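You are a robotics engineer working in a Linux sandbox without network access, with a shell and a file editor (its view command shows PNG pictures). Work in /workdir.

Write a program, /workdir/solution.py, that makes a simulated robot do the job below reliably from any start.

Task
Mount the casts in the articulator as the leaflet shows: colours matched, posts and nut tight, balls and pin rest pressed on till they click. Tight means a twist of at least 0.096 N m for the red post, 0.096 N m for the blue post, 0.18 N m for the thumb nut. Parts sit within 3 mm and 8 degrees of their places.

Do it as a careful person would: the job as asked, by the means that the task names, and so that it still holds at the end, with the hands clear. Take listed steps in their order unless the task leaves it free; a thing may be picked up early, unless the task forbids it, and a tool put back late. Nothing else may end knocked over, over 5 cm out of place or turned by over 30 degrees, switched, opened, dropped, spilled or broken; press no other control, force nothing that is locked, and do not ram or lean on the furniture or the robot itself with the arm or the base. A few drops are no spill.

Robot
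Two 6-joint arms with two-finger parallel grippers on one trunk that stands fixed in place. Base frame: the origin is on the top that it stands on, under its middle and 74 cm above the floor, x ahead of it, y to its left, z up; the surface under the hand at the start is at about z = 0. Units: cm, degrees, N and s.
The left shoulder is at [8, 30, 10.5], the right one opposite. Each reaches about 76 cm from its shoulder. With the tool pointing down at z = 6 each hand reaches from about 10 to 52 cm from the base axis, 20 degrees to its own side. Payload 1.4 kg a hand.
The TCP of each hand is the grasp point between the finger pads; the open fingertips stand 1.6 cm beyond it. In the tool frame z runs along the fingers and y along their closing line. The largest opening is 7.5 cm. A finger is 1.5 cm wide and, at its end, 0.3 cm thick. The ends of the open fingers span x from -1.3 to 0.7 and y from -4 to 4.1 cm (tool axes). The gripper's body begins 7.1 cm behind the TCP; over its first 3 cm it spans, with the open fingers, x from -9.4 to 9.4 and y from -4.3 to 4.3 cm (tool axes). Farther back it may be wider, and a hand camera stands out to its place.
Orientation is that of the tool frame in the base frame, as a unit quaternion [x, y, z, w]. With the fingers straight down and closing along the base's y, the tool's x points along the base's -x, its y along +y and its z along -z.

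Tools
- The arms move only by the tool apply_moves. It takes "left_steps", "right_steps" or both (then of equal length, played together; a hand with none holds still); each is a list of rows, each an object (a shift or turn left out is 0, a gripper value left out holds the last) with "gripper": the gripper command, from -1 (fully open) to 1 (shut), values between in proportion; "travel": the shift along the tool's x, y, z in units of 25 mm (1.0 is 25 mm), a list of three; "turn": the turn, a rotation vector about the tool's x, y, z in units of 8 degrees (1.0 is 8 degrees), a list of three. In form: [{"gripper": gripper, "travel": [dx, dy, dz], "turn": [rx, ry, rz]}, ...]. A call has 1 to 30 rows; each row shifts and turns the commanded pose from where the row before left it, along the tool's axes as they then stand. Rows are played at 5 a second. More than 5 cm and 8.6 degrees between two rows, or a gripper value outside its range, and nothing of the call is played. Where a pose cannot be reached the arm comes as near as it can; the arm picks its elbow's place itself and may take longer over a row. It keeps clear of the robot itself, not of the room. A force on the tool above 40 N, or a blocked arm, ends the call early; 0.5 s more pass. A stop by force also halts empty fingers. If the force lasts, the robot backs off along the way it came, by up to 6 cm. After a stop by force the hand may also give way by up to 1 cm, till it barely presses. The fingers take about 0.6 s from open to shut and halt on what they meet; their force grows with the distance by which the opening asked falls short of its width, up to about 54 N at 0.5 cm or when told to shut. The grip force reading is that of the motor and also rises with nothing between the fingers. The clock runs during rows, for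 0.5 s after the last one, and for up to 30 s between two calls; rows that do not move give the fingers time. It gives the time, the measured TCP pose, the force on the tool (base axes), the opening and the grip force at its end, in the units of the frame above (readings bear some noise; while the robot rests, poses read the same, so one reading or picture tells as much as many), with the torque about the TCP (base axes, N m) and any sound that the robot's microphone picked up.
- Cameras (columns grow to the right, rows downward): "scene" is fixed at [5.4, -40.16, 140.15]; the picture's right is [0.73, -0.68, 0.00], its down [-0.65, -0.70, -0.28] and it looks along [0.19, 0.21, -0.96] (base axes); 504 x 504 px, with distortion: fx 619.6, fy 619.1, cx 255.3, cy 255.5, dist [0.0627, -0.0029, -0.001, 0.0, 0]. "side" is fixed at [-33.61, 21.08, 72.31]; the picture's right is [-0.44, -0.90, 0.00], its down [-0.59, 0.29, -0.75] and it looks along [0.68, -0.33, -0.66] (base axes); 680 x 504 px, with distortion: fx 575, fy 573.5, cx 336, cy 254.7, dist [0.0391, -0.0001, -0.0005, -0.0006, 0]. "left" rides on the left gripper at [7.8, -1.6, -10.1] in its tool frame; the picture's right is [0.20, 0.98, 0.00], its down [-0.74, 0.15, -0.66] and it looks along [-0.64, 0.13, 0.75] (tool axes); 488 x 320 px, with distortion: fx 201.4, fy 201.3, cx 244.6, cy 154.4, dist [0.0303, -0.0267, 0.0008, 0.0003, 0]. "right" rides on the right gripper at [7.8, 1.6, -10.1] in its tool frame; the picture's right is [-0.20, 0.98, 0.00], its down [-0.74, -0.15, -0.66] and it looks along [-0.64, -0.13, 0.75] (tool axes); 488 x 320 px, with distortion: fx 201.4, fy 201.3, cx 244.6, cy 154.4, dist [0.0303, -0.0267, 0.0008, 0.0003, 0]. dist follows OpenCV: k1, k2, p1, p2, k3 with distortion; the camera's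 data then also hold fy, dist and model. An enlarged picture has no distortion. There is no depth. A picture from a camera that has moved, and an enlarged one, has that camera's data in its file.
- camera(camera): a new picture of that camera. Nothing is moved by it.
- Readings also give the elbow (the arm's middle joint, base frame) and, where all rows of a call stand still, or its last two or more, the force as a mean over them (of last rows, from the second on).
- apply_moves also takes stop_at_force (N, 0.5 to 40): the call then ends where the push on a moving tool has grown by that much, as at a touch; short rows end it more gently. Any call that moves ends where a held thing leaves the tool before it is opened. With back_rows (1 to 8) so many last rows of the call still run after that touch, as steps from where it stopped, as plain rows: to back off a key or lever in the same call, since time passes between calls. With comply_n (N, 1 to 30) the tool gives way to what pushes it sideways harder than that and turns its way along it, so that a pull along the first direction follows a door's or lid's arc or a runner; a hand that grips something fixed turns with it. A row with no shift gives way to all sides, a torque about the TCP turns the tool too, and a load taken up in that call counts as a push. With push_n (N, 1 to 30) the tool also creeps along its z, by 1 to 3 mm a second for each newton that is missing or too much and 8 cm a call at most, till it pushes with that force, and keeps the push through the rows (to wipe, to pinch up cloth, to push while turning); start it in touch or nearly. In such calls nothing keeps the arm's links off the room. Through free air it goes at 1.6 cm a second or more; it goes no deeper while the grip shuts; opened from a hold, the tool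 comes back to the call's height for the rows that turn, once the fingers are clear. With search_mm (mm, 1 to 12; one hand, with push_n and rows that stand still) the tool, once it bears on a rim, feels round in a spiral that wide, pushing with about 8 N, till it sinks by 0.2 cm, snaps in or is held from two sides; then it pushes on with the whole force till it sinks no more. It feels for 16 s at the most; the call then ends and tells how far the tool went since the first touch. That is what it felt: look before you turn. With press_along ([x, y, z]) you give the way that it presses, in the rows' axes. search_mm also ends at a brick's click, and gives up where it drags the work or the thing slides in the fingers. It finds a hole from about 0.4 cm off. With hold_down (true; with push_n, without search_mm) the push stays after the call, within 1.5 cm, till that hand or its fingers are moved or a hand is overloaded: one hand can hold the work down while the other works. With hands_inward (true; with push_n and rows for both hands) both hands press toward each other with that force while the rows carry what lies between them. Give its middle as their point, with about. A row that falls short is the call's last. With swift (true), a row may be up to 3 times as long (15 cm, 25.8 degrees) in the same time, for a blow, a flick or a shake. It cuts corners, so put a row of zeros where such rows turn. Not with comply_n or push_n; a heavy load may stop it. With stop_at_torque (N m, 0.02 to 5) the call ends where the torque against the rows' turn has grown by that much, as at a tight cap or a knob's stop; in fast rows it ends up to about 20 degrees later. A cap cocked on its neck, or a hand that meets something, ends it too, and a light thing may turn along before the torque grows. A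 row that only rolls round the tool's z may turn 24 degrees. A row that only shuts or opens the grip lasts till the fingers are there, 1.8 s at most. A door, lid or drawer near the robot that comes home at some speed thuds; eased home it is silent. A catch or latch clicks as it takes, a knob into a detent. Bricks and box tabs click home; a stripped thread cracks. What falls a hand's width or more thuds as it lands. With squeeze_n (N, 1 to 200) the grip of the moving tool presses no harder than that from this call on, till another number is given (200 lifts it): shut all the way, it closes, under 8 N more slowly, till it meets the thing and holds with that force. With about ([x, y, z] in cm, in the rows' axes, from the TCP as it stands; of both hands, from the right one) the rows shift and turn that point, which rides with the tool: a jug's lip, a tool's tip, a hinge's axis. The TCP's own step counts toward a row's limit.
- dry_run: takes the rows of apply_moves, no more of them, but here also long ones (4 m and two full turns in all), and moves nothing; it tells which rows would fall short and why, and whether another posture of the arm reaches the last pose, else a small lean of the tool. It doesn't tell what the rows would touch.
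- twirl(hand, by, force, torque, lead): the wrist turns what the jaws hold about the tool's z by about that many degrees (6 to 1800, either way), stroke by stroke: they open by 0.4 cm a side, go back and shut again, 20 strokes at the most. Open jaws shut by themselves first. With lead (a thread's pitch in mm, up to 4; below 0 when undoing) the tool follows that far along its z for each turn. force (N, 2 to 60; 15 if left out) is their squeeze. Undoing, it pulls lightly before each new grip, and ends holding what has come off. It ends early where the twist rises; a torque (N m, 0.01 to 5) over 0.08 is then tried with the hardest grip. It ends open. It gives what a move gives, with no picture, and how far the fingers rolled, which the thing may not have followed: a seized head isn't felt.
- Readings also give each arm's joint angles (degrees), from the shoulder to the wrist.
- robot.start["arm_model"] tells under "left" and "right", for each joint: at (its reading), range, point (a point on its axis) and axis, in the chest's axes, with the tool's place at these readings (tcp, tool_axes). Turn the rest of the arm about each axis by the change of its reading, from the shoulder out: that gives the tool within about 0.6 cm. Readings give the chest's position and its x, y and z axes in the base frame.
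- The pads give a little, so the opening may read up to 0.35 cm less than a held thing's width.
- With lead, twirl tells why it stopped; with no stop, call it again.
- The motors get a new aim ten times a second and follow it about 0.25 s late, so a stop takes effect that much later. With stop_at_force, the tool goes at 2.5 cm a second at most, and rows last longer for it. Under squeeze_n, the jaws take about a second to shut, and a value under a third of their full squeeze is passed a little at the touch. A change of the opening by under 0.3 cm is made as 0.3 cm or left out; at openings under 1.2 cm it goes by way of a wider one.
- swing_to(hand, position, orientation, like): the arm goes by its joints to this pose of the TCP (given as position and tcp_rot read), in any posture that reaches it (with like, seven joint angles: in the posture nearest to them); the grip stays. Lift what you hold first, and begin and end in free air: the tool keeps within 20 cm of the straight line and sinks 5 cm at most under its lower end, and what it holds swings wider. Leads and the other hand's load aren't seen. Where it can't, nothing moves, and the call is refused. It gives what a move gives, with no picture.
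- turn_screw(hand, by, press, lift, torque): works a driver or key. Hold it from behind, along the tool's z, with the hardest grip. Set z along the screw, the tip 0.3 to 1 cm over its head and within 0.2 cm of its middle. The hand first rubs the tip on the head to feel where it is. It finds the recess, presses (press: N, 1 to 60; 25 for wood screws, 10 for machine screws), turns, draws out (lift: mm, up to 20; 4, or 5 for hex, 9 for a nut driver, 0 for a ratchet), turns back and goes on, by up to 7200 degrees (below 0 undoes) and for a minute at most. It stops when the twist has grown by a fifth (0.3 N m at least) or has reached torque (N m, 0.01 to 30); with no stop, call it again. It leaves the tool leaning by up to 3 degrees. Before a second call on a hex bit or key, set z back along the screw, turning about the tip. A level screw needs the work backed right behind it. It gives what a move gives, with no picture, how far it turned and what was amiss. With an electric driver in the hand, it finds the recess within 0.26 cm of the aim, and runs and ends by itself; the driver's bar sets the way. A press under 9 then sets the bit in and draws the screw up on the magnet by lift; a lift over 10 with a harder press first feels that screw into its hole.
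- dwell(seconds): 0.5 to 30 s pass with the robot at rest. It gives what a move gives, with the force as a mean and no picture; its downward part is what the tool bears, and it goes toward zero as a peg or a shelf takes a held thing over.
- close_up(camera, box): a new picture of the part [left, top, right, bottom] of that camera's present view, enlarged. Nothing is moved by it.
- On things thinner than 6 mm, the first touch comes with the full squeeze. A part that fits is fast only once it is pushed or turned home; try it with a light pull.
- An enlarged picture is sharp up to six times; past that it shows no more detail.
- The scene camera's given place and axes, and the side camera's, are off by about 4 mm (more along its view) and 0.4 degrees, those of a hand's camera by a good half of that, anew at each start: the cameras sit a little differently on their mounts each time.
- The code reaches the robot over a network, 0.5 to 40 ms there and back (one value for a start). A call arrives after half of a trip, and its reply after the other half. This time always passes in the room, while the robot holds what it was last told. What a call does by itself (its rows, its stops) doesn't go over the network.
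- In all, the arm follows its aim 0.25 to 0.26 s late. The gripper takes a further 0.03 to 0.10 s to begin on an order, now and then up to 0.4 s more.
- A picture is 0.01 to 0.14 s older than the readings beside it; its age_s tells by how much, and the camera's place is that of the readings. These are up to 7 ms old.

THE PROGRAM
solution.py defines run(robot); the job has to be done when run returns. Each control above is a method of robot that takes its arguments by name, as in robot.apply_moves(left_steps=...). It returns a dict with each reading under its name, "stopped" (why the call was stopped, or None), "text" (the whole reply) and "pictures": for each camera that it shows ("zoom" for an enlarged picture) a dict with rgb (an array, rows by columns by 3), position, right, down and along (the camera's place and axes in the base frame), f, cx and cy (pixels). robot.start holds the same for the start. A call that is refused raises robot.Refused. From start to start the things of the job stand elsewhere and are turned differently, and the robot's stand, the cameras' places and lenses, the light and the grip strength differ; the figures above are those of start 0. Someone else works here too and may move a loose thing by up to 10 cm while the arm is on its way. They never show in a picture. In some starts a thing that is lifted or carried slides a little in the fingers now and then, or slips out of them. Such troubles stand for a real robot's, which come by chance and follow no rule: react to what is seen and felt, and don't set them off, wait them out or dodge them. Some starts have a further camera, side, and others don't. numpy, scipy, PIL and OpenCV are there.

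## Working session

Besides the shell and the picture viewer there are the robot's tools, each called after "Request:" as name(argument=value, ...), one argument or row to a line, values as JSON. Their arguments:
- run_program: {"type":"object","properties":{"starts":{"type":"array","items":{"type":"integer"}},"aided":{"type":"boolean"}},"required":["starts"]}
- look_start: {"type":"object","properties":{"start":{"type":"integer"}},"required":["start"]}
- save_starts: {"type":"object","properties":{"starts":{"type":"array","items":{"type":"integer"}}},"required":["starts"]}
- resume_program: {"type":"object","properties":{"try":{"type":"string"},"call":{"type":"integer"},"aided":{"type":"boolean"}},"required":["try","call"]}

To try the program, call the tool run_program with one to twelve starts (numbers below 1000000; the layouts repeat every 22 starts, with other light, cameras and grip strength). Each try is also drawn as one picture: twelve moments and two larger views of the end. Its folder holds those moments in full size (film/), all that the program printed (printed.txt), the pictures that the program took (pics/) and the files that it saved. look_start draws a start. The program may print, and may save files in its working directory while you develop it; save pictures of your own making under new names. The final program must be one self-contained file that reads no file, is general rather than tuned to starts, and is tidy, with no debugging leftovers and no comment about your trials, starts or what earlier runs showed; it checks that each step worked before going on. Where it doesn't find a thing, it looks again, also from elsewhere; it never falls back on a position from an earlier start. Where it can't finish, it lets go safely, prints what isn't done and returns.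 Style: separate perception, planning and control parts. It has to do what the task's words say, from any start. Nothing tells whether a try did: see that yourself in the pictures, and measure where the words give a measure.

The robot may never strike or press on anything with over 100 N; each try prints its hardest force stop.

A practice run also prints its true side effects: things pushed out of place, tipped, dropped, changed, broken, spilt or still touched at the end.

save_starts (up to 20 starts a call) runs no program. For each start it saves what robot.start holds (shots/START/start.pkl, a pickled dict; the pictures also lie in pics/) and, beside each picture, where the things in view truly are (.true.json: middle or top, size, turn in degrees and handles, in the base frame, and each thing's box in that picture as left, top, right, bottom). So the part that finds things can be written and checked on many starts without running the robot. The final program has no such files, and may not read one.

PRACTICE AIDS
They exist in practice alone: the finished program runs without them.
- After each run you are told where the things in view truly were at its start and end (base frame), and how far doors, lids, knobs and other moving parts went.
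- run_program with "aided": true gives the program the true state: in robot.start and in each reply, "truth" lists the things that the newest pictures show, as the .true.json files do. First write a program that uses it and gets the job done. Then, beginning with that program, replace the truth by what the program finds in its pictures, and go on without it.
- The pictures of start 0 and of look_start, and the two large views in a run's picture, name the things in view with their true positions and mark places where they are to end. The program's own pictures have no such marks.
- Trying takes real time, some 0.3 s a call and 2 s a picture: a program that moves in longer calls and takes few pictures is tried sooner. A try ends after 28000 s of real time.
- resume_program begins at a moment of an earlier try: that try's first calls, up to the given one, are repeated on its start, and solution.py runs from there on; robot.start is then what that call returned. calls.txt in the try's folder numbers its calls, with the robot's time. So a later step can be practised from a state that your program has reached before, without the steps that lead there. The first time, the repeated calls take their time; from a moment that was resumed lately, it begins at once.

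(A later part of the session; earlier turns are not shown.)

```bash
cd /workdir; cat src/h_skills.py
```

```text
# ======================================================================================
# Control: taking, placing, screwing and pressing
# ======================================================================================

PITCH, HARDEST = 0.1, 200
WRIST_FRICTION = 0.08
STACK = "lower cast", "wax bite", "upper cast", "orange plate"
LOOKOUTS = 16
TIP = (0, 0, 1.55)
PECKS = 10


class Hunt:
    """Where a part goes on, counted from where it seems to; each miss makes a spot less likely."""
    SPOTS = level(grid_of([(-0.45, -0.45), (0.46, 0.46)], 0.03), 0)

    def __init__(self):
        self.odds = self.near(np.zeros(3), 0.16)

    def near(self, spots, width=0.09):
        return np.exp(-(norm(self.SPOTS - spots) / width) ** 2 / 2)

    def best(self):
        return self.SPOTS[(self.near(self.SPOTS[:, None]) @ self.odds).argmax()]

    def missed(self, *spots):
        for spot in spots:
            self.odds *= 1 - 0.7 * self.near(spot)


class Bench:
    """The robot at its table, with the skills that the job is made of."""

    def __init__(self, robot):
        self.belief = Belief()
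        for side in SIDES:
            chain = Chain(robot.start["arm_model"][side], np.array(robot.start["chest position"]))
            self.belief.add_hand(side, chain, robot.start)
        self.eyes = Eyes(robot, self.belief)
        self.finder = Finder(self.belief, self.eyes)
        self.planner = Planner(self.belief, self.finder)
        self.arms = {side: Arm(robot, side, self.belief, self.eyes, self.planner.guards[side]) for side in SIDES}
        self.calibrated, self.turned, self.leg, self.base_slid = set(), {}, None, False

    def go(self, arm, joints, opening=None):
        if joints is None:
            raise Trouble(f"the {arm.side} arm does not reach there")
        for name in self.planner.held(arm.side):
            self.belief.sag(name, 0.07)
        arm.travel(self.planner.route(arm.side, joints, max(arm.opening, opening or 0)), opening)
        for name in self.planner.held(arm.side):
            self.belief.sag(name, 0.07)
            self.loosen_in_hand(name, (0.02, 0.005, 0.02), (0.1, 0.5, 0.1))

    def go_over(self, arm, T, height, opening=None):
        """Go to well over a pose, and at least to a little over this height above it."""
        self.go(arm, self.planner.over(arm.side, T, height + np.array([2.5, 1.5, 0.8]), opening or arm.opening), opening)

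    def park(self, arm, posture):
        if norm(arm.hand.joints - posture) > 5 * DEG:
            self.go(arm, posture)

    def use(self, side):
        """Get one arm ready for work: the other one out of its way, and its own errors measured."""
        arm = self.arms[side]
        other = SIDES[side == "left"]
        self.park(self.arms[other], self.planner.parked(other))
        self.planner.working = side
        if side not in self.calibrated and self.belief.known(["base"]):
            self.calibrate(arm)
        return arm

    def calibrate(self, arm):
        for roll in (0, 60, -60):
            joints = self.planner.viewpoint(arm.side, point(self.belief.pose("base"), SHAPES["base"].centre), roll)
            if joints is not None:
                self.go(arm, joints, FULL_OPENING)
                self.eyes.see_fingers(arm.side)
                if not self.eyes.look(arm.side, ["base"])["base"].good and not roll:
                    raise Unseen("base")
        self.calibrated.add(arm.side)

    def lookouts(self):
        """Move the arms from one posture to the next; yields the camera that each one gives a new view."""
        yield "scene"
        if self.planner.working:
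            yield self.planner.working
        for swings in ((0, 0), (-30, -30), (45, -30), (-30, 45)):
            for swing, side in sorted(zip(swings, SIDES)):
                posture = PARKINGS[0] + np.eye(6)[0] * swing * DEG
                with contextlib.suppress(Trouble):
                    self.park(self.arms[side], posture if self.planner.keeps_in(side, posture) else PARKINGS[0])
            yield "scene"

    def look_down_on(self, spot, distance):
        """Bring the camera of the hand that gets there best over a spot, or near it; returns that camera."""
        inward = unit(level(TABLE_MIDDLE, 0).mean(0) - spot) * (1, 1, 0)
        sides = sorted(SIDES, key=lambda side: abs(norm(self.arms[side].chain.foot - spot) - 30))
        for aim, side in itertools.product(spot + np.outer((0, 0.5, 1), distance * inward), sides):
            if self.planner.viewpoint(side, aim, 0, distance) is not None:
                self.go(self.use(side), self.planner.viewpoint(side, aim, 0, distance), FULL_OPENING)
                return side
        raise Trouble("no hand gets a view there")

    def find(self, names):
        """Search for things till all are found; no hand goes looking for low scenery."""
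        for name in names:
            self.finder.lose(name)
        for camera in self.lookouts():
            names = self.finder.search(camera, names)
            if not names:
                return
        for _ in range(LOOKOUTS):
            if set(names) - set(SCENERY[1:]):
                with contextlib.suppress(Trouble):
                    names = self.finder.search(self.look_down_on(self.finder.next_spot(), 18), names)
        if set(names) - set(SCENERY):
            raise Trouble(f"not found: {', '.join(names)}")

    def loosen_in_hand(self, name, shift, turn):
        """Allow for a slide of a held part, given along the tool's axes."""
        back = adjoint(inverse(self.belief.frames[name].pose))
        self.belief.loosen(name, back @ spread(shift, turn) @ back.T)

    def sight(self, camera, name):
        """Look at a part that is to be taken; where it does not plainly match, search around there for it."""
        fit, T = self.eyes.look(camera, [name])[name], self.belief.pose(name)
        if fit.match < SURE_MATCH and self.belief.frames[name].parent is None:
            if name not in self.finder.search(camera, [name], T[:2, 3] + np.array([(-10, -10), (10, 10)])):
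                gaps = [gap(self.belief.pose(name), T @ turn) for turn in alike(name, T)]
                if min(distance + 5 * angle for distance, angle in gaps) > 2:
                    raise Trouble(f"the {name} lies otherwise than was thought")
                return
            self.rest_on_table(name, T, T)
            fit = self.eyes.look(camera, [name])[name]
        if not fit.good:
            raise Unseen(name)

    def reach_for(self, arm, name, grip, lift):
        """Bring the open fingers around a part, looking at it on the way."""
        def aim(height=0.0):
            return shifted(grip.on(self.belief.pose(name)), height * Z)

        over = self.corners(name)[:, 2].max() - carry(aim(), PAD)[:, 2].min()
        above = self.planner.eased(arm.side, aim(over + 2.5))
        aside = None if above is None else self.planner.aside(arm.side, above, grip.opening)
        if aside is not None:
            self.go(arm, aside, grip.opening)
            self.eyes.look(arm.side, [name])
        self.go_over(arm, aim(), over, grip.opening)
        self.sight(arm.side, name)
        arm.glide(aim(max(min(lift, over + 0.4), 0.6)), 1.5)
        self.eyes.look(arm.side, [name])
        if "ball" in name and lies(self.belief.pose(name)):
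            self.finder.check_dip(arm.side, name)
        arm.settle(aim(), within=(0.12, 0.1))
        self.eyes.look(arm.side, [name])
        arm.settle(aim(), within=(0.15, 0.12))

    def take(self, arm, step, grip):
        name = step.name
        lift = step.entry + 0.7 if self.belief.frames[name].parent == "base" else step.lift
        self.reach_for(arm, name, grip, lift)
        swing = gap(grip.on(self.belief.pose(name)), self.belief.pose(name) @ grip.pose)[1] / DEG
        arm.fingers(0, squeeze_n=step.squeeze)
        if swing > 5:
            arm.call("dwell", seconds=0.5)
        if abs(arm.opening - grip.width) > 0.65:
            raise Trouble(f"the fingers missed the {name}")
        self.belief.hang(name, arm.side)
        self.loosen_in_hand(name, (0.04, 0.15, 0.03), (1.5, 0.7, 3.0))
        if swing > 5:
            self.belief.put(name, arm.side, inverse(grip.pose), spread(0.1, swing / 3))
        arm.glide(shifted(arm.pose, lift * Z))
        self.belief.sag(name, 0.07)
        self.eyes.look(arm.side, [name])
        if arm.opening < grip.width - 0.7:
            raise Trouble(f"the {name} slid out of the fingers")
        if name in IN_BOARD:
            self.rise(arm, 2.5)

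    def tool_for(self, name, T):
        """Where the hand has to be for the part that it holds to be at T."""
        return T @ inverse(self.belief.frames[name].pose)

    def watch(self, arm, name, onto, wide=False):
        """Look at a held part and at what it goes onto."""
        foot = self.belief.pose(name)[:3, 3]
        around = foot + level(circle(10.0 if wide else 3.0), -min(foot[2], 5.0 if wide else 1.5))
        return self.eyes.look(arm.side, [name, *onto], np.vstack([self.corners(name), around]))

    def watch_base(self, arm, step):
        """Take a wide look at a held part over its seat, and make sure that the articulator is still there."""
        fits = self.watch(arm, step.name, step.onto, wide=True)
        in_view = [fits[name] for name in self.finder.family("base") if name in fits and fits[name].length > 5]
        if in_view and not any(fit.good for fit in in_view):
            raise Unseen("base")

    def corners(self, name):
        return carry(self.belief.pose(name), SHAPES[name].corners)

    def hold_at(self, arm, name, T, within=0.06, tries=3):
        arm.settle(self.tool_for(name, T), self.belief.frames[name].pose[:3, 3], (within, 0.15), tries)

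    def line_up(self, arm, name, onto, goal, height):
        """Hold a part that high over its goal, till the cameras agree."""
        for attempt in range(4):
            self.hold_at(arm, name, shifted(goal(), height * Z))
            self.watch(arm, name, onto)
            if attempt == 0:
                self.eyes.look("scene", [name, *onto], np.vstack([self.corners(name), self.corners("base")]))
            miss = step_of(inverse(goal()) @ self.belief.pose(name))
            if norm(miss[:2]) < 0.08 and norm(miss[3:]) < 1.2 * DEG:
                return

    def height(self, name, goal):
        return self.belief.pose(name)[2, 3] - goal()[2, 3]

    def sink(self, arm, step, goal, aside):
        """Lower a part under a light push till it stops."""
        name, stalls = step.name, 0
        height = self.height(name, goal)
        while height > step.rest + 0.1:
            inside = height < step.entry - 0.3
            here = (self.belief.pose(name)[:3, 3] - goal()[:3, 3]) * (1, 1, 0)
            stride = (0.5 if stalls else 1.5) if inside else max(height - step.entry, 0) + 0.5
            target = (here / 2 if inside else aside) + max(height - stride, step.rest - 0.3) * Z
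            arm.glide(self.tool_for(name, shifted(goal(), target)), 0.3, learn=False)
            self.loosen_in_hand(name, 0.02, 0.5)
            self.watch(arm, name, step.onto)
            before, height = height, self.height(name, goal)
            stalls = stalls + 1 if height > before - 0.1 else 0
            held_up = height > target[2] + 0.3 and abs(height - step.entry) < 0.2
            if held_up or stalls > (2 if inside and height > step.rest + step.leeway else 0):
                break

    def push_on(self, arm, step, goal, aside):
        """Push a part that has stopped, a little harder each time, till it is well on; returns whether it is on."""
        name = step.name
        stall = height = self.height(name, goal)
        T, foot = self.tool_for(name, shifted(goal(), aside + (stall - 0.1) * Z)), self.belief.frames[name].pose[:3, 3]
        for force in range(3, step.push + 1, 3):
            if height > step.rest + 0.25:
                arm.bear_down(T, foot, force)
                self.loosen_in_hand(name, 0.02, 0.5)
                self.watch(arm, name, step.onto)
                height = self.height(name, goal)
        if height != stall:
            arm.relax()
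        return height < max(step.rest + step.leeway, min(stall, step.entry + 0.2) - 0.35)

    def lower(self, arm, step, goal):
        """Line a held part up over its goal and lower it; where it lands on a rim, try around that spot."""
        name = step.name
        self.go_over(arm, self.tool_for(name, goal()), step.entry)
        self.watch_base(arm, step)
        arm.glide(self.tool_for(name, shifted(goal(), (step.entry + 0.7) * Z)))
        self.watch_base(arm, step)
        hunt = Hunt()
        for _ in range(PECKS):
            aside = hunt.best()
            self.line_up(arm, name, step.onto, lambda: shifted(goal(), aside), step.entry + 0.3)
            self.sink(arm, step, goal, aside)
            if self.push_on(arm, step, goal, aside):
                return
            hunt.missed(aside, (self.belief.pose(name)[:3, 3] - goal()[:3, 3]) * (1, 1, 0))
            arm.glide(shifted(arm.pose, (step.entry + 0.4 - self.height(name, goal)) * Z), learn=False)
        raise Trouble(f"the {name} does not go on")

    def set_down(self, arm, name, T):
        """Stand or lay a held part on the table."""
        self.go_over(arm, self.tool_for(name, T), 0)
        self.watch(arm, name, ())
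        self.hold_at(arm, name, shifted(T, 0.8 * Z), 0.2, 2)
        for depth in (0.1, 0.45, 0.8, 1.15):
            before = arm.pose[2, 3]
            arm.glide(self.tool_for(name, shifted(T, -depth * Z)), 0.3, learn=False)
            if depth > 0.1 and arm.pose[2, 3] > before - 0.18:
                break
        landed = shifted(self.belief.pose(name), -self.height(name, lambda: T) * Z)
        upward = np.r_[landed[2, :3], 0, 0, 0]
        self.belief.absorb([(name, None, landed, np.outer(upward, upward) / 0.1 ** 2, np.zeros(6))])

    def let_go(self, arm, name, grip, parent, T):
        """Open the fingers, so that the part comes to rest at the height and the lean of the pose T."""
        belief = self.belief
        arm.fingers(grip.opening)
        belief.hang(name, parent)
        fall = max(belief.pose(name)[2, 3] - T[2, 3], 0)
        belief.frames[name].pose = shifted(belief.frames[name].pose, -fall * Z)
        belief.loosen(name, spread((0.1, 0.1, 0.06 + fall / 2), (1.5, 1.5, 2.0 * (name not in ROUND_PARTS))))
        self.rise_off(arm, name)

    def rise_off(self, arm, name):
        self.rise(arm, self.corners(name)[:, 2].max() - carry(arm.pose, PAD)[:, 2].min() + 1.0)

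    def rise(self, arm, height):
        joints = self.planner.eased(arm.side, shifted(arm.pose, height * Z))
        with contextlib.suppress(Halted):
            arm.glide(shifted(arm.pose, height * Z) if joints is None else arm.hand.true_pose(joints))

    def seat(self, step):
        """Where a part belongs: on what it goes onto, as that truly stands."""
        base, under = self.belief.pose("base"), step.onto[0]
        foot = np.add(step.seat, step.entry * Z)
        astray = point(self.belief.pose(under) @ inverse(SEATS[under]), foot) - point(base, foot)
        if under in ROUND_PARTS:
            astray = point(self.belief.pose(under), (0, 0, foot[2] - SEATS[under][2, 3])) - point(base, foot)
        return shifted(base @ SEATS[step.name], astray * (1, 1, 0))

    def rest_on_table(self, name, T, like):
        """Believe a part to be about at T, with the height and the lean of the pose like."""
        T = pose((*T[:2, 3], like[2, 3]), rot(yaw_of(T @ inverse(like)) * Z) @ like[:3, :3])
        self.belief.put(name, None, T, spread(0.01, 0.1))
        self.belief.stir(name, 0.3, 3)

    def leave(self, name, leg):
        """Put a held part down on the table."""
        arm = self.use(leg.side)
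        self.set_down(arm, name, leg.goal)
        self.let_go(arm, name, leg.grip, None, leg.goal)
        self.rest_on_table(name, self.belief.pose(name), leg.goal)
        self.eyes.look(arm.side, [name])

    def slide_base(self, leg):
        arm = self.use(leg.side)
        self.reach_for(arm, "base", leg.grip, 1.5)
        arm.fingers(0, squeeze_n=40)
        self.belief.hang("base", arm.side)
        self.base_slid = True
        try:
            arm.settle(self.tool_for("base", shifted(leg.goal, 0.1 * Z)), within=(0.4, 0.4), tries=2, pace=0.5)
        finally:
            self.let_go(arm, "base", leg.grip, None, leg.goal)
            self.rest_on_table("base", self.belief.pose("base"), leg.goal)
            self.eyes.look(arm.side, ["base"])

    def inspect(self, name):
        """Take a near look at a loose part."""
        self.sight(self.look_down_on(point(self.belief.pose(name), SHAPES[name].centre), 10), name)

    def fetch(self, step):
        """Get a part into a grip in which it can go to its seat."""
        for _ in range(4):
            leg = self.planner.next_leg(step, self.seat(step))
            if leg is None:
                self.inspect(step.name)
                raise Trouble(f"no hand can bring the {step.name} to its place")
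            self.leg = leg
            self.take(self.use(leg.side), step, leg.grip)
            if leg.last:
                return
            self.leave(step.name, leg)
        raise Trouble(f"no good grip on the {step.name}")

    def place(self, step):
        """Put the held part on its seat, and make sure that it is there."""
        name, arm = step.name, self.use(self.leg.side)
        for one in self.arms.values():
            one.clicked = False
        turn = flat_pose(0, 0, yaw_of(inverse(self.seat(step)) @ self.leg.goal))
        if name not in ROUND_PARTS:
            turn = min(alike(name, np.eye(4)), key=lambda one: gap(one, turn)[1])
        self.lower(arm, step, lambda: self.seat(step) @ turn)
        self.let_go(arm, name, self.leg.grip, "base", shifted(self.seat(step), step.rest * Z))
        self.check_seated(arm, step)

    def astray(self, step):
        """How far a part is off its seat: sideways, in height and by its turn."""
        T = inverse(self.seat(step)) @ self.belief.pose(step.name)
        turns = [flat_pose(0, 0, yaw_of(T))] if step.name in ROUND_PARTS else alike(step.name, T)
        return norm(T[:2, 3]), T[2, 3], min(gap(T, turn)[1] for turn in turns)

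    def views_of(self, arm, name):
        """Yields cameras that see a thing, the hand's from one side after the other."""
        yield arm.side
        yield "scene"
        for roll in (0, 60, -60):
            joints = self.planner.viewpoint(arm.side, point(self.belief.pose(name), SHAPES[name].centre), roll)
            if joints is not None:
                self.go(arm, joints)
                yield arm.side

    def check_seated(self, arm, step):
        name, match = step.name, 0
        for camera in self.views_of(arm, name):
            fit = self.eyes.look(camera, [name, *step.onto], self.corners(name))[name]
            match = max(match, fit.match * (fit.length > 1))
            if fit.good:
                break
        if match < 0.33:
            raise Unseen(name)
        aside, height, turn = self.astray(step)
        if aside > 0.4 or height > step.rest + 0.4 or turn > 8 * DEG:
            raise Trouble(f"the {name} does not sit right")
        self.bed_in(step, step.rest)

    def bed_in(self, step, height):
        """Take in that a part stands upright over its seat, at this height."""
        T = shifted(self.seat(step), height * Z)
        T = T @ flat_pose(0, 0, yaw_of(inverse(T) @ self.belief.pose(step.name)))
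        self.belief.insist(step.name, "base", inverse(self.belief.pose("base")) @ T, 0.08, (0.7, 0.7, 90))

    def click_on(self, step):
        if not any(arm.clicked for arm in self.arms.values()):
            self.press(step)
        self.belief.loosen(step.name, spread((0, 0, 0.3), 0))
        self.bed_in(step, 0)

    def press(self, step):
        """Press a part down with the fingertips, harder and harder till it clicks."""
        name = step.name
        way = self.planner.somehow(lambda: self.planner.approach(name, PRESSES[name]))
        if way is None:
            raise Trouble(f"no hand can press the {name}")
        side, grip = way
        arm = self.use(side)

        def aim(height):
            return shifted(self.belief.pose(name) @ grip.pose, height * Z)

        self.go_over(arm, aim(0), 0, grip.opening)
        self.eyes.look(side, [name, *step.onto], self.corners(name))
        for height in (0.5, 0.3):
            arm.settle(aim(height), TIP, (0.1, 0.15), 3)
            self.eyes.look(side, [name, *step.onto], self.corners(name))
        with contextlib.suppress(Trouble):
            for force in range(0, 37, 4):
                arm.bear_down(aim(-0.2), TIP, force)
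                if arm.clicked:
                    break
        arm.regain_aim()
        self.rise(arm, 2.5)
        if not arm.clicked:
            raise Trouble(f"the {name} did not click")


class Screwing:
    """One hand at work on a part that sits on its thread. Angles count clockwise."""

    def __init__(self, bench, step):
        self.bench, self.belief, self.step, self.name = bench, bench.belief, step, step.name
        way = bench.planner.somehow(lambda: bench.planner.sweep(self.name, self.thread(), SCREW_GRIPS[self.name]))
        if way is None:
            raise Trouble(f"no hand can turn the {self.name}")
        side, self.grip, self.reach = way
        self.arm, self.friction = bench.use(side), WRIST_FRICTION
        bench.turned.setdefault(self.name, 0.0)

    @property
    def to_go(self):
        return self.step.turns * TURN - self.bench.turned[self.name]

    def thread(self):
        """The pose of the part, with the base's axes."""
        return pose(self.belief.pose(self.name)[:3, 3], self.belief.pose("base")[:3, :3])

    def come(self):
        grip = replace(self.grip, pose=inverse(self.belief.pose(self.name)) @ self.thread() @ self.grip.pose)
        self.bench.reach_for(self.arm, self.name, grip, 0.6)

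    def clamp(self, squeeze):
        self.arm.fingers(0, squeeze_n=squeeze)
        if abs(self.arm.opening - self.grip.width) > 0.6:
            raise Unseen(self.name)

    def turn(self, start, end, sunk=-0.02, push=0.0):
        if start != end:
            angles = np.linspace(start, end, int(abs(end - start) / (8 * DEG)) + 2)
            spiral = pose(np.outer(angles * PITCH / TURN + sunk, -Z), rot(np.outer(angles, -Z)))
            self.arm.trace(self.thread() @ spiral @ self.grip.pose, push)

    def stroke(self, start, end, squeeze=HARDEST, push=0.0):
        """Grip at one angle, turn to another, let go and return; gives the twist met."""
        bench, arm, step = self.bench, self.arm, self.step
        self.turn(0, start)
        self.clamp(squeeze)
        self.turn(start, end, 0.08 * (end > start), push)
        twist = arm.twist
        bench.turned[self.name] += end - start
        if push > 0:
            arm.relax()
        arm.fingers(self.grip.opening)
        self.turn(end, 0)
        self.belief.loosen(self.name, spread((0.02, 0.02, 0.08), (0.2, 0.2, 0)))
        self.belief.stir("base", 0.05, 0.5)
        bench.watch(arm, self.name, step.onto)
        bench.bed_in(step, step.rest * max(self.to_go / (step.turns * TURN), 0))
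        arm.settle(self.thread() @ self.grip.pose, within=(0.15, 0.15), tries=2)
        return twist

    def run_down(self):
        """Turn the part to just short of its seat, and learn what twist the wrist reads by its own friction."""
        angle = self.to_go - 0.25 * TURN
        count = int(np.ceil(angle / self.reach))
        self.friction = np.median([self.stroke(0, angle / count, 20) for _ in range(count)] or [self.friction])

    def tighten(self, push=0.0):
        """Turn with the hardest grip till the twist has risen enough twice."""
        tight = 0
        while tight < 2 and self.to_go > -3 * TURN:
            twist = self.stroke(0, min(self.reach, max(self.to_go + 45 * DEG, 50 * DEG)), push=push)
            tight += twist - self.friction > self.step.twist
        self.bench.turned[self.name] = self.step.turns * TURN
        if not tight:
            raise Trouble(f"the {self.name} does not get tight")

    def run(self):
        self.come()
        self.run_down()
        self.tighten()
        self.bench.rise_off(self.arm, self.name)


class StackScrewing(Screwing):
    """Screws the nut on, which drags the loose stack of casts round with it and shifts it in its play."""

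    def stack_yaw(self):
        for name in STACK:
            self.belief.stir(name, 0.1, 7)
        for camera in (self.arm.side, "scene"):
            self.bench.eyes.look(camera, ["upper cast", "upper arm", self.name], self.bench.corners("upper cast"))
        return yaw_of(self.belief.relative("upper cast", "base")[0])

    def tighten(self, push=14.0):
        """Turning the nut back drags the stack back, and a push holds it there while the nut is turned home."""
        yaw = self.stack_yaw()
        for _ in range(3):
            for _ in range(5):
                if yaw > 0:
                    break
                self.stroke(min(45 * DEG - 6 * yaw, self.reach), 0, push=-2.0)
                yaw = self.stack_yaw()
            super().tighten(push if yaw < 5.5 * DEG else push / 3)
            yaw = self.stack_yaw()
            if abs(yaw) < 4.5 * DEG:
                return
            self.stroke(min(90 * DEG, self.reach), 0)
            yaw = self.stack_yaw()
        super().tighten(push)

    def off_centre(self):
        names = ["upper arm", "beam", "base", self.name]
        for name in (*STACK, "upper arm", self.name):
            self.belief.stir(name, 0.15, 1)
        for camera in self.bench.views_of(self.arm, self.name):
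            self.bench.eyes.look(camera, names)
        return (self.belief.pose("upper arm") - self.belief.pose("base") @ SEATS["upper arm"])[:3, 3] * (1, 1, 0)

    def run(self):
        super().run()
        for _ in range(3):
            off = self.off_centre()
            if norm(off) < 0.12:
                return
            self.come()
            self.clamp(20)
            self.arm.settle(shifted(self.arm.pose, -off), within=(0.05, 0.2), tries=3)
            self.arm.fingers(self.grip.opening)
            self.bench.rise_off(self.arm, self.name)
```

```bash
cd /workdir; cat src/i_job.py src/g_arm.py src/f_steps.py
```

```text
# ======================================================================================
# The job
# ======================================================================================

ATTEMPTS = 10


class Job:
    """Goes through the leaflet's steps, and gets over what goes wrong in each."""

    def __init__(self, robot):
        self.bench = Bench(robot)
        self.belief, self.placed, self.done = self.bench.belief, set(), []

    def survey(self):
        bench = self.bench
        lost = bench.finder.search("scene", [name for name in SHAPES if name not in IN_BOARD])
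        for arm in bench.arms.values():
            bench.park(arm, PARKINGS[0])
        bench.find(lost)

    def get_ready(self):
        """Measure the errors of both arms, and slide the base a little if a stud is too near an arm's foot."""
        bench = self.bench
        for side in sorted(set(SIDES) - bench.calibrated, reverse=True):
            bench.use(side)
        leg = None if self.placed or bench.base_slid or self.belief.root(STEPS[0].name) else bench.planner.room_for_posts()
        if leg:
            bench.slide_base(leg)

    def keep_track(self):
        """Find again whatever has been moved or lost."""
        loose = self.bench.finder.loose()
        known = self.belief.known(loose)
        lost = self.bench.finder.gone(known) + [n for n in loose if n not in known and n not in SCENERY]
        if lost:
            self.bench.find(lost)

    def attempt(self, step):
        bench = self.bench
        self.keep_track()
        self.get_ready()
        if step.name not in self.placed:
            if self.belief.root(step.name) is None:
                bench.fetch(step)
            bench.place(step)
            self.placed.add(step.name)
        if step.turns:
            (Screwing if step.onto[0] == "base" else StackScrewing)(bench, step).run()
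        if step.pressed:
            bench.click_on(step)

    def recover(self, step, trouble):
        """Get the hand clear, find out where the part is, and put it down if it needs a new grip."""
        bench, name = self.bench, step.name
        arm = bench.arms[bench.planner.working or "left"]
        arm.call("dwell", seconds=0.5)
        held = self.belief.root(name) == arm.side
        aside, height, _ = bench.astray(step)
        if held and arm.opening > bench.leg.grip.width - 0.7:
            bench.rise(arm, max(step.entry + 1 - height, 1) if aside < 1.5 else 1)
            if not (isinstance(trouble, Unseen) and bench.leg.last):
                self.put_away(name)
        else:
            arm.fingers(min(max(arm.opening, 1) + 1.3, FULL_OPENING))
            bench.rise(arm, 3)
            if held:
                self.find_dropped(step, arm, aside < 0.6)
        if isinstance(trouble, Unseen):
            self.relocate(trouble.name)

    def put_away(self, name, fall=0.0):
        bench = self.bench
        legs = bench.planner.put_away(bench.leg.side, name, bench.leg.grip, fall)
        if legs:
            bench.leave(name, legs[0])

    def find_dropped(self, step, arm, over_seat):
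        """A part that slipped out right over its seat may have gone on by itself."""
        bench, name = self.bench, step.name
        if over_seat:
            self.belief.put(name, "base", pose(np.add(step.seat, step.rest * Z)), spread((0.2, 0.2, 0.3), 3))
            bench.check_seated(arm, step)
            self.placed.add(name)
        else:
            bench.finder.lose(name)

    def relocate(self, name):
        """Search for a thing; one that stood in the board may have been moved with that."""
        self.placed.discard(name)
        if self.belief.frames[name].parent == "board":
            self.bench.find(["board"])
            if self.bench.eyes.look("scene", [name])[name].match > 0.35:
                return
        self.bench.find([name])

    def do(self, step):
        trouble = None
        for attempt in range(ATTEMPTS):
            self.bench.planner.restless = 0.7 * max(attempt - 1, 0)
            try:
                if trouble:
                    self.recover(step, trouble)
                self.attempt(step)
                self.done.append(step.name)
                return
            except Trouble as new:
                trouble = new
        self.give_up(step)
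        raise trouble

    def give_up(self, step):
        """Leave the part on the table if it is still in the hand."""
        with contextlib.suppress(Trouble):
            self.recover(step, Trouble())
        for fall in (0.0, 0.6, 1.2):
            with contextlib.suppress(Trouble):
                if self.belief.root(step.name):
                    self.put_away(step.name, fall)

    def withdraw(self):
        for arm in self.bench.arms.values():
            with contextlib.suppress(Trouble):
                self.bench.park(arm, PARKINGS[0])


def run(robot):
    job = Job(robot)
    try:
        job.survey()
        for step in STEPS:
            job.do(step)
    except Trouble as trouble:
        print(f"Stopped: {trouble}. Not done: {', '.join(step.name for step in STEPS if step.name not in job.done)}.")
    job.withdraw()


# ======================================================================================
# Control: moving one arm
# ======================================================================================

FRICTION = np.array([0.15, 0.33, 0.33, 0.33, 0.22, 0.18]) * DEG
STIFFNESS = np.array([80, 80, 80, 10, 10, 10]) * 100.0


class Trouble(Exception):
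    """A step that did not work out."""


class Halted(Trouble):
    """The robot kept an arm from coming nearer to its own body."""


class Touched(Trouble):
    """An arm met something on its way."""


class Unseen(Trouble):
    """A thing is not where it was believed to be."""

    def __init__(self, name):
        super().__init__(f"the {name} is not where it was")
        self.name = name


def rows_between(A, B, shift=4.8, turn=8.4 * DEG):
    """Rows of apply_moves that take the commanded pose from A to B."""
    distance, angle = gap(A, B)
    way = between(A, B, np.linspace(0, 1, int(max(distance / shift, angle / turn)) + 2))
    return [{"travel": (s[:3] / 2.5).tolist(), "turn": (s[3:] / (8 * DEG)).tolist()}
            for s in step_of(inverse(way[:-1]) @ way[1:])]


class Arm:
    """Moves one hand to true poses, in spite of the errors of its readings and of friction."""

    def __init__(self, robot, side, belief, eyes, guard):
        self.robot, self.side, self.belief, self.eyes, self.guard = robot, side, belief, eyes, guard
        self.hand = belief.hands[side]
        self.chain, self.reading = self.hand.chain, robot.start
        self.aim, self.droop = reading_pose(robot.start, side), np.zeros(6)
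        self.aim_known = self.leaning = self.clicked = False

    @property
    def pose(self):
        return self.hand.pose

    @property
    def opening(self):
        return self.reading[f"{self.side}_grip_width"]

    @property
    def force(self):
        return np.array(self.reading.get(f"{self.side}_mean force", self.reading[f"{self.side}_contact_force"]))

    @property
    def twist(self):
        """The torque about the upright that works against a clockwise turn, with the joints' friction in it."""
        return self.reading[f"{self.side}_wrist_torque"][2]

    def call(self, control, **arguments):
        try:
            self.reading = getattr(self.robot, control)(**arguments)
        except self.robot.Refused as refusal:
            self.lose_aim()
            raise Trouble(f"the robot refused a move: {refusal}") from refusal
        for side in SIDES:
            self.belief.follow(side, self.reading)
            self.eyes.openings[side] = self.reading[f"{side}_grip_width"]
        self.clicked |= bool(re.search("snap|click", self.reading.get("heard") or ""))
        if self.reading["stopped"] or "out of reach" in self.reading["text"]:
            self.lose_aim()
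        if "left the tool" in (self.reading["stopped"] or ""):
            raise Trouble(f"a part slipped out of the {self.side} hand")
        leant, self.leaning = self.leaning, " leant on " in self.reading["text"]
        if self.leaning and not leant:
            raise Touched(f"the {self.side} arm touched something")
        short = re.search(r"short by ([\d.]+) cm and ([\d.]+) deg", self.reading["text"])
        if short and "would meet" in self.reading["text"]:
            self.guard.note_halt(self.hand.joints, self.opening)
            raise Halted(f"the {self.side} arm came too near to the robot")
        if short and (float(short[1]) > 1 or float(short[2]) > 4):
            raise Trouble(f"the {self.side} arm fell {short[0]}rees")
        return self.reading

    def lose_aim(self):
        """After a stop or a control that moves by itself, the commanded pose is only roughly known."""
        self.aim, self.aim_known = self.chain.forward(self.hand.joints + self.droop), False

    def regain_aim(self):
        if not self.aim_known:
            self.aim = self.chain.forward(self.chain.within(self.hand.joints + self.droop))
            with contextlib.suppress(Trouble):
                self.call("swing_to", hand=self.side, position=self.aim[:3, 3].tolist(),
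                          orientation=Rotation.from_matrix(self.aim[:3, :3]).as_quat().tolist(),
                          like=self.reading[f"{self.side}_joint angles"])
                self.aim_known = not self.reading["stopped"]

    def command(self, postures, gripper=None):
        """Command these postures one after the other."""
        aims = [self.aim, *self.chain.forward(self.chain.within(np.array(postures)))]
        rows = [(row, b) for a, b in zip(aims, aims[1:]) for row in rows_between(a, b)]
        for first in range(0, len(rows), 30):
            steps = [row if gripper is None else dict(row, gripper=gripper) for row, _ in rows[first:first + 30]]
            self.aim = aims[-1]
            if self.call("apply_moves", **{f"{self.side}_steps": steps})["stopped"]:
                raise Touched(f"the {self.side} arm was {self.reading['stopped']}")

    def _postures(self, way):
        """The postures for true poses that lead on from here in small steps."""
        postures, slack = self.hand.joints_for(way)
        if slack.min() < -5 * DEG or np.abs(np.diff(postures, axis=0, prepend=[self.hand.joints])).max() > 25 * DEG:
            raise Trouble(f"the {self.side} arm does not reach there")
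        return postures

    def _lead(self, goal):
        """The readings at which the joints are truly at goal, and how far the command must lead them."""
        way = goal - self.hand.joints - self.hand.play
        goal = goal - np.clip(self.hand.play - 5 * way, -self.hand.PLAY, self.hand.PLAY)
        return goal, self.droop + np.clip(2.3 * (goal - self.hand.joints), -FRICTION, FRICTION)

    def travel(self, route, opening=None):
        """Follow a route of postures through free air."""
        self.regain_aim()
        way = np.vstack([route[:1]] + [joint_way(a, b, 0.5)[1:] for a, b in zip(route, route[1:])])
        poses = self.chain.forward(way)
        steps = step_of(inverse(poses[:-1]) @ poses[1:])
        effort = np.r_[0, np.cumsum(np.maximum(norm(steps[:, :3]) / 4.2, norm(steps[:, 3:]) / (7.6 * DEG)) + 1e-6)]
        paces = np.convolve(np.ones(int(effort[-1]) + 1), (0.3, 0.4, 0.3))
        marks = np.cumsum(paces) * effort[-1] / paces.sum()
        postures = np.array([np.interp(marks, effort, column) for column in way.T]).T
        lead = self.droop + np.clip(np.diff(postures, axis=0, prepend=way[:1]), -FRICTION, FRICTION)
        try:
            self.command(postures + lead, None if opening is None else gripper_value(opening))
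        except Touched:
            self.back_out(way)
            raise

    def back_out(self, way):
        """Go back a little along a way on which the arm has met something, and shun that posture from now on."""
        met = self.hand.joints
        here = norm((way - met) * JOINT_WEIGHTS).argmin()
        self.command(way[max(here - 15, 0):here + 1:3][::-1] + self.droop)
        if norm((self.hand.joints - met) * JOINT_WEIGHTS) > 4:
            self.guard.touches.append(met)

    def glide(self, T, pace=1.0, learn=True):
        """Move straight to the true pose T, by pace cm a row at most."""
        distance, angle = gap(self.pose, T)
        count = int(max(distance / pace, angle / (4 * DEG))) + 1
        way = self._postures(between(self.pose, T, np.arange(1, count + 1) / count))
        goal, lead = self._lead(way[-1])
        self.command(way + (goal - way[-1]) + lead)
        if learn:
            self.droop += 0.45 * np.clip(goal - self.hand.joints, -0.6 * DEG, 0.6 * DEG)
            self.droop = self.droop.clip(-1.5 * DEG, 1.5 * DEG)

    def relax(self):
        """Stop pushing."""
        self.glide(self.pose, learn=False)

    def _give(self, joints, at, force):
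        """How far the command must lie beyond postures for a point of the tool to push down with a force."""
        return -force * self.chain.rates(joints + self.hand.joint_errors(joints), at)[..., 2, :] / STIFFNESS

    def trace(self, way, push=0.0):
        """Follow true poses that lie a row apart, pushing down with a force."""
        postures = self._postures(way)
        lead = self.droop + np.clip(2 * np.diff(postures, axis=0), -FRICTION, FRICTION)
        self.command(postures[1:] + lead + self._give(postures[1:], (0, 0, 0), push))

    def bear_down(self, T, at, force):
        """Aim at the true pose T, and so far beyond it that a point of the tool pushes down with that force."""
        joints = self.hand.joints_for(T)[0]
        self.command([joints + self.droop + self._give(joints, at, force)] * 2)

    def settle(self, T, at=(0, 0, 0), within=(0.06, 0.15), tries=5, pace=1.0):
        """Glide till a point of the tool is where T puts it, within a level and an upright tolerance."""
        droop = self.droop.copy()
        for attempt in range(tries):
            miss = point(T, at) - point(self.pose, at)
            if norm(miss[:2]) < within[0] and abs(miss[2]) < within[1] and gap(self.pose, T)[1] < 0.8 * DEG:
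                return
            if attempt > 1 and norm(miss) > 0.7:
                self.droop = droop
                self.guard.touches.append(self.hand.joints)
                raise Touched(f"something holds the {self.side} hand back")
            self.glide(T, pace)

    def fingers(self, opening, **options):
        return self.call("apply_moves", **{f"{self.side}_steps": [{"gripper": gripper_value(opening)}]}, **options)


def gripper_value(opening):
    return float(np.clip(1 - 2 * opening / FULL_OPENING, -1, 1))
# ======================================================================================
# Planning: the leaflet's steps
# ======================================================================================


@dataclass
class Step:
    """How one part goes on. Its seat is given in the base's frame, and the heights count from there.

    The part first meets what it goes onto at the height entry, and sinks to the height rest;
    it counts as on where it stops no more than leeway above that. A tight one takes a push (N).
    One that is screwed goes on by so many turns, till it bears the twist (N m).
    """
    name: str
    seat: tuple
    onto: tuple
    entry: float
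    rest: float = 0.0
    leeway: float = 0.35
    push: int = 0
    lift: float = 1.5
    squeeze: float = 20.0
    pressed: bool = False
    turns: int = 0
    twist: float = 0.0


STEPS = [
    Step("blue post", (5.5, 5.8, 1.5), ("base",), 1.2, 0.42, lift=2.0, squeeze=25, turns=4, twist=0.096),
    Step("red post", (-5.5, 5.8, 1.5), ("base",), 1.2, 0.42, lift=2.0, squeeze=25, turns=4, twist=0.096),
    Step("beam", (0, 5.8, 8.3), ("base", "red post", "blue post"), 2.0, squeeze=30),
    Step("blue ball", (5.5, 5.8, 9.3), ("blue post", "beam"), 1.0, 0.2, 0.4, push=9, squeeze=35, pressed=True),
    Step("red ball", (-5.5, 5.8, 9.3), ("red post", "beam"), 1.0, 0.2, 0.4, push=9, squeeze=35, pressed=True),
    Step("green plate", (0, 0, 1.5), ("base",), 0.6),
    Step("pin rest", (0, -6.8, 1.5), ("base",), 0.7, 0.2, pressed=True),
    Step("lower cast", (0, 0, 2.5), ("green plate",), 0.6),
    Step("wax bite", (0, 0.55, 5.8), ("lower cast",), 0.5, leeway=0.45, squeeze=4),
    Step("upper cast", (0, 0, 6.4), ("wax bite", "lower cast"), 0.7),
    Step("orange plate", (0, 0, 10.15), ("upper cast",), 0.6),
    Step("upper arm", (0, 0, 10.85), ("orange plate", "red ball", "blue ball"), 2.1, squeeze=40),
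    Step("incisal pin", (0, -6.8, 2.7), ("upper arm",), 9.6, lift=3.5, squeeze=30),
    Step("thumb nut", (0, 0, 12.05), ("orange plate", "upper arm"), 1.15, 0.57, turns=6, twist=0.18),
]
SEATS = {"base": np.eye(4)} | {step.name: pose(step.seat) for step in STEPS}
```

```bash
cd /workdir; cat src/c_weyes.py; cat dev/t75.py; cat dev/t77.py; cat dev/trf.py
```

```text
# ======================================================================================
# Perception: looking at known things
# ======================================================================================

SIDES = ("left", "right")
SURE_MATCH = 0.58
SURPRISING = 20
MAST_POSE = pose((0, 0, 9), rot(-19 * DEG * Y))
MAST = Blob(np.array([(0, 0, 2, 5.2), (0, 0, 7, 4.2)] + [(*point(MAST_POSE, k * Z), 2.2) for k in range(0, 90, 2)]))


class Eyes:
    """Takes enlarged pictures, fits the things in them and hands the result to the belief."""

    def __init__(self, robot, belief):
        self.robot, self.belief = robot, belief
        self.lenses = {name: Picture(robot.start["pictures"][name]) for name in SIDES + ("scene",)}
        self.openings = {side: robot.start[f"{side}_grip_width"] for side in SIDES}
        self.viewpoints, self.random = {}, np.random.default_rng(0)
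        belief.put("scene camera", None, self.lenses["scene"].read_pose, spread((0.35, 0.35, 0.6), 0.35))
        for side in SIDES:
            mount = inverse(reading_pose(robot.start, side)) @ self.lenses[side].read_pose
            belief.put(f"{side} camera", side, mount, spread((0.22, 0.22, 0.3), 0.3))

    def picture(self, camera, points, margin):
        """An enlarged picture around points of the room, with a margin in cm."""
        lens = self.lenses[camera]
        seen = carry(inverse(self.belief.pose(f"{camera} camera")), points)
        pixels = lens.project(seen).clip(0, lens.size)
        reach = (pixels.max(0) - pixels.min(0)) / 2 + margin * lens.focal / max(np.median(seen[:, 2]), 5)
        half = lens.size / 2 * np.clip((2 * reach / lens.size).max(), 1 / 6, 0.995)
        middle = np.clip((pixels.max(0) + pixels.min(0)) / 2, half + 0.1, lens.size - half - 0.1)
        reply = self.robot.close_up(camera=camera, box=np.r_[middle - half, middle + half].tolist())
        return Picture(reply["pictures"]["zoom"])

    def whole_picture(self, camera):
        reply = self.robot.close_up(camera=camera, box=[0, 0, *self.lenses[camera].size.tolist()])
        return Picture(reply["pictures"]["zoom"])

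    def look(self, camera, names, focus=None):
        """Look at the named things, or at points of them; returns how well each one matched."""
        if focus is None:
            focus = np.vstack([carry(self.belief.pose(n), SHAPES[n].corners) for n in names])
        doubt = np.sqrt(self.belief.expect(names, f"{camera} camera")[1].diagonal().reshape(-1, 6)[:, :3].sum(1).max())
        return self.study(self.picture(camera, focus, 0.7 + 2.5 * doubt), camera, names)

    def see_fingers(self, side):
        """Learn how a hand's camera sits on its mount from where the fingertips show."""
        belief, frame, shape = self.belief, f"{side} camera", fingertips(self.openings[side])
        picture = self.picture(side, carry(belief.pose(side), shape.points), 1.0)
        poses, covariance = belief.expect([side], frame)
        fit, = fit_shapes(picture, [shape], poses, covariance + spread(0.15, 0.3), groups=[[0]])
        finding = side, frame, fit.pose, np.linalg.inv(spread(0.07, 1.5)), np.zeros(6)
        if fit.match > SURE_MATCH and belief.surprise(*finding) < SURPRISING:
            belief.absorb([finding])
        return fit

    def arms_in(self, camera):
        """What hides things from a camera: the arms' shapes, with their poses in its frame."""
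        back = inverse(self.belief.pose(f"{camera} camera"))
        shapes = [(hand_shape(self.openings[side]), back @ self.belief.pose(side)) for side in SIDES]
        shapes.append((MAST, back))
        for side, hand in self.belief.hands.items():
            if side != camera:
                balls = arm_balls(hand, side, hand.joints, self.openings[side])
                shapes.append((Blob(balls[(balls[:, 3] > 1.4) | (balls[:, 3] == 0.9)] + (0, 0, 0, 0.3)), back))
        return shapes

    def study(self, picture, camera, names):
        fits, subject = self.fit(picture, camera, names), names[0]
        if self.belief.root(subject) == camera and fits[subject].match < SURE_MATCH:
            if self.follow_slide(picture, camera, subject):
                fits = self.fit(picture, camera, names)
        self.absorb(camera, fits, subject)
        return fits

    def follow_slide(self, picture, camera, name):
        """Whether a held part plainly matches farther down in the fingers; then the belief moves it there."""
        belief, shape = self.belief, SHAPES[name]
        (T,), covariance = belief.expect([name], f"{camera} camera")
        down, arms = -belief.pose(name)[2, :3], self.arms_in(camera)
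        covariance = covariance + leeway(shape, T) + block_diag(0.2 ** 2 * np.outer(down, down), np.zeros((3, 3)))
        best = max((fit_shapes(picture, [shape], [T @ pose(slide * down)], covariance, arms)[0]
                    for slide in np.arange(0, 0.5 * shape.radius + 0.4, 0.35)), key=lambda fit: fit.match * fit.good)
        slide = step_of(inverse(T) @ best.pose)[:3] @ down
        if not best.good or best.match < SURE_MATCH or slide < 0.3:
            return False
        belief.frames[name].pose = belief.frames[name].pose @ pose(slide * down)
        belief.sag(name, 0.3)
        return True

    def fit(self, picture, camera, names):
        """Fit the named things, and the other parts in view, to a picture."""
        belief, frame = self.belief, f"{camera} camera"
        back = inverse(belief.pose(frame))
        known = {n: back @ belief.pose(n) for n in belief.known(SHAPES)}
        fitted = [n for n, T in known.items() if n in names or n not in SCENERY and shows(picture, SHAPES[n], T)]
        fitted = sorted(fitted, key=lambda n: (n not in names, -SHAPES[n].radius))[:max(len(names), 7)]
        others = self.arms_in(camera) + [(SHAPES[n], T) for n, T in known.items() if n not in fitted]
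        shapes, (poses, covariance) = [SHAPES[n] for n in fitted], belief.expect(fitted, frame)
        covariance = covariance + block_diag(*map(leeway, shapes, poses))
        named = [k for k, n in enumerate(fitted) if n in names]
        groups = [[k for k, n in enumerate(fitted) if belief.root(n) != camera]] + [[k] for k in named]
        best = None
        for widen, scatter in self._searches(covariance):
            doubt = widen ** 2 * covariance
            start = scatter * self.random.multivariate_normal(np.zeros(len(doubt)), doubt, check_valid="ignore", method="eigh")
            fits = fit_shapes(picture, shapes, poses, doubt, others, groups, start)
            score = sum(f.length * (f.match - 0.3) for f in fits) / (1 + 0.04 * widen)
            if best is None or score > best[0]:
                best = score, fits
            if all(best[1][k].match > SURE_MATCH or best[1][k].length < 12 * (k > 0) for k in named):
                break
        return dict(zip(fitted, best[1]))

    @staticmethod
    def _searches(covariance):
        """For each search in turn: how much wider than the doubt it is, and how far off it sets out."""
        turn = np.sqrt(covariance.diagonal().reshape(-1, 6)[:, 3:].sum(1).max())
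        count = 10 if turn > 4.5 * DEG else 3 if turn > 3 * DEG else 0
        return [(1, 0), (3, 0)] + [(1, 0.8)] * count

    def absorb(self, camera, fits, subject):
        """Hand fits to the belief. Like views err alike, so each thing has an image that is a little off it.

        A surprising fit counts only for the subject of the look and for things that plainly match.
        """
        belief, frame, findings = self.belief, f"{camera} camera", {}
        fits = {name: fit for name, fit in fits.items() if fit.good}
        for name, fit in fits.items():
            image, eye = f"{name} as {camera} sees it", inverse(fit.pose)[:3, 3]
            if image not in belief.frames:
                belief.put(image, name, np.eye(4), np.zeros((6, 6)))
            change = norm(eye - self.viewpoints.get(image, -1e3 * eye)) / norm(eye - SHAPES[name].centre)
            self.viewpoints[image] = eye
            offness = np.linalg.inv(fit.information / 4 + np.linalg.inv(leeway(SHAPES[name], fit.pose)))
            belief.fade(image, 0.97 * np.exp(-change / 0.6), offness)
            findings[name] = image, frame, fit.pose, fit.information, fit.gradient
        for name, fit in fits.items():
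            plain = fit.match > SURE_MATCH and (name == subject or belief.frames[name].parent is None and fit.length > 8)
            for size in 0.05 * 1.6 ** np.arange(8):
                if belief.surprise(*findings[name]) < SURPRISING:
                    break
                if not plain:
                    del findings[name]
                    break
                if belief.root(name):
                    belief.loosen(name, spread(size / 2, 12 * size))
                    belief.sag(name, 1.5 * size)
                elif belief.frames[name].parent or lies(belief.pose(name)):
                    belief.loosen(name, spread(size, 12 * size))
                else:
                    belief.stir(name, size, 4 * size)
                if camera in SIDES and belief.frames[name].parent is None:
                    belief.shake(camera, size)
        if findings:
            belief.absorb(list(findings.values()))


def leeway(shape, T):
    """How far off a shape at the pose T in a camera's frame may seem to be; most of all in its distance."""
    sight = inverse(T)[:3, 3] - shape.centre
    covariance = spread(0.06, 0.07 / shape.radius / DEG)
    covariance[:3, :3] += np.outer(sight, sight) * (0.06 / shape.radius) ** 2
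    about_centre = adjoint(pose(shape.centre))
    return about_centre @ covariance @ about_centre.T


def shows(picture, shape, T):
    corners = carry(T, shape.corners[::3])
    return (picture.inside(picture.project(corners)) & (corners[:, 2] > 3)).mean() > 0.15
from fake import *
S=pickle.load(open('scenery.pkl','rb'))
class Raw:
    def __init__(s,n): s.start=start_of(n); s.p=undist(s.start['pictures']['scene'])
    def close_up(s,camera,box): return {'pictures':{'zoom':crop(s.p,box,s.p['rgb'].shape[1::-1])}}
def true_leaflet(n):
    for f in glob.glob(f'/workdir/shots/{n}/pics/*.true.json'):
        for t in json.load(open(f))['things']:
            if t['name']=='leaflet': return t
if __name__=='__main__':
  ns=sorted(int(x) for x in os.listdir('/workdir/shots')); ns=ns[int(sys.argv[1])::int(sys.argv[2])]
  for n in ns:
    r=Raw(n); J=Bench(r); t=time.process_time(); lost=J.finder.search('scene',['leaflet']); L=n%22; R=S[L]['leaflet']; c=point(R,SHAPES['leaflet'].centre)
    T=J.belief.pose('leaflet'); d=(inverse(R)@T)[:3,3]
    print(n,'L',L,'depth %.0f %.0f'%(J.finder.table.depth(R[:3,3]),J.finder.table.depth(c)),'LOST' if lost else ('BAD ' if norm(d)>4 else 'ok  ')+f'{d} {wrap(yaw_of(T)-yaw_of(R))/DEG:.0f} tilt {np.arccos(T[2,2])/DEG:.0f}','%.1fs'%(time.process_time()-t),flush=True)
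from t75 import *
from t22 import load_cp
def rec(run,k):
    f=glob.glob(f'/workdir/runs/{run}/pics/{k:03d}_zoom.png')[0]; j=json.load(open(f[:-3]+'json')); j['rgb']=cv2.imread(f)[:,:,::-1]; return j
if __name__=='__main__':
    ims=[]
    for run in sys.argv[1:]:
        job=load_cp(run,0); b=job.belief
        for k in (1,2,3):
            p=Picture(rec(run,k)); ims.append(overlay(p,[(SHAPES['leaflet'],b.relative('leaflet','scene camera')[0])],up=1))
    out(tile(ims,3))
def _tpos(name):
    t=Spy.truth.get(name); return None if t is None else np.array(t['centre'][:2])
_search=Finder.search; _confirm=Finder.confirm; _efit=Eyes.fit; NOTE=[]
def efit(s,pic,cam,names):
    f=_efit(s,pic,cam,names); fr=sys._getframe(1)
    if fr.f_code.co_name=='confirm': NOTE.append('row %.2f m%.2f l%.0f'%(fr.f_locals['row'][0],f[names[0]].match,f[names[0]].length))
    return f
Eyes.fit=efit
_sus=View.suspects
def sus(s,probes,spots,yaws):
    r=_sus(s,probes,spots,yaws); fr=sys._getframe(1)
    if fr.f_code.co_name=='confirm': NOTE.append('best %.2f'%(r[0,0] if len(r) else 0)+(str(s.by_colour(probes,r[0])) if len(r) else ''))
    elif fr.f_code.co_name=='seek' and len(fr.f_back.f_locals['names'])<4:
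        p=_tpos(fr.f_locals['name'])
        if p is not None:
            g=grid_of([p-1.5,p+1.5],.3); sc=max(s.score(probes,g,y).max() for y in yaws)
            log('      at truth',fr.f_locals['name'],'shows %.2f score %.2f'%(s.shows(level(p[None],0)+probes.points).mean(),sc),'top',r[0] if len(r) else None)
    return r
View.suspects=sus
def confirm(s,camera,name,stance,row,table):
    NOTE.clear(); r=_confirm(s,camera,name,stance,row,table); p=_tpos(name); d=-1 if p is None else norm(row[1:3]-p)
    if r!=(d<3) and d>=0 or os.environ.get('ALL'): log('      confirm',camera,name,'%s off %.1f score %.2f'%('FALSE' if r else 'MISSED',d,row[0]),NOTE)
    return r
Finder.confirm=confirm
```

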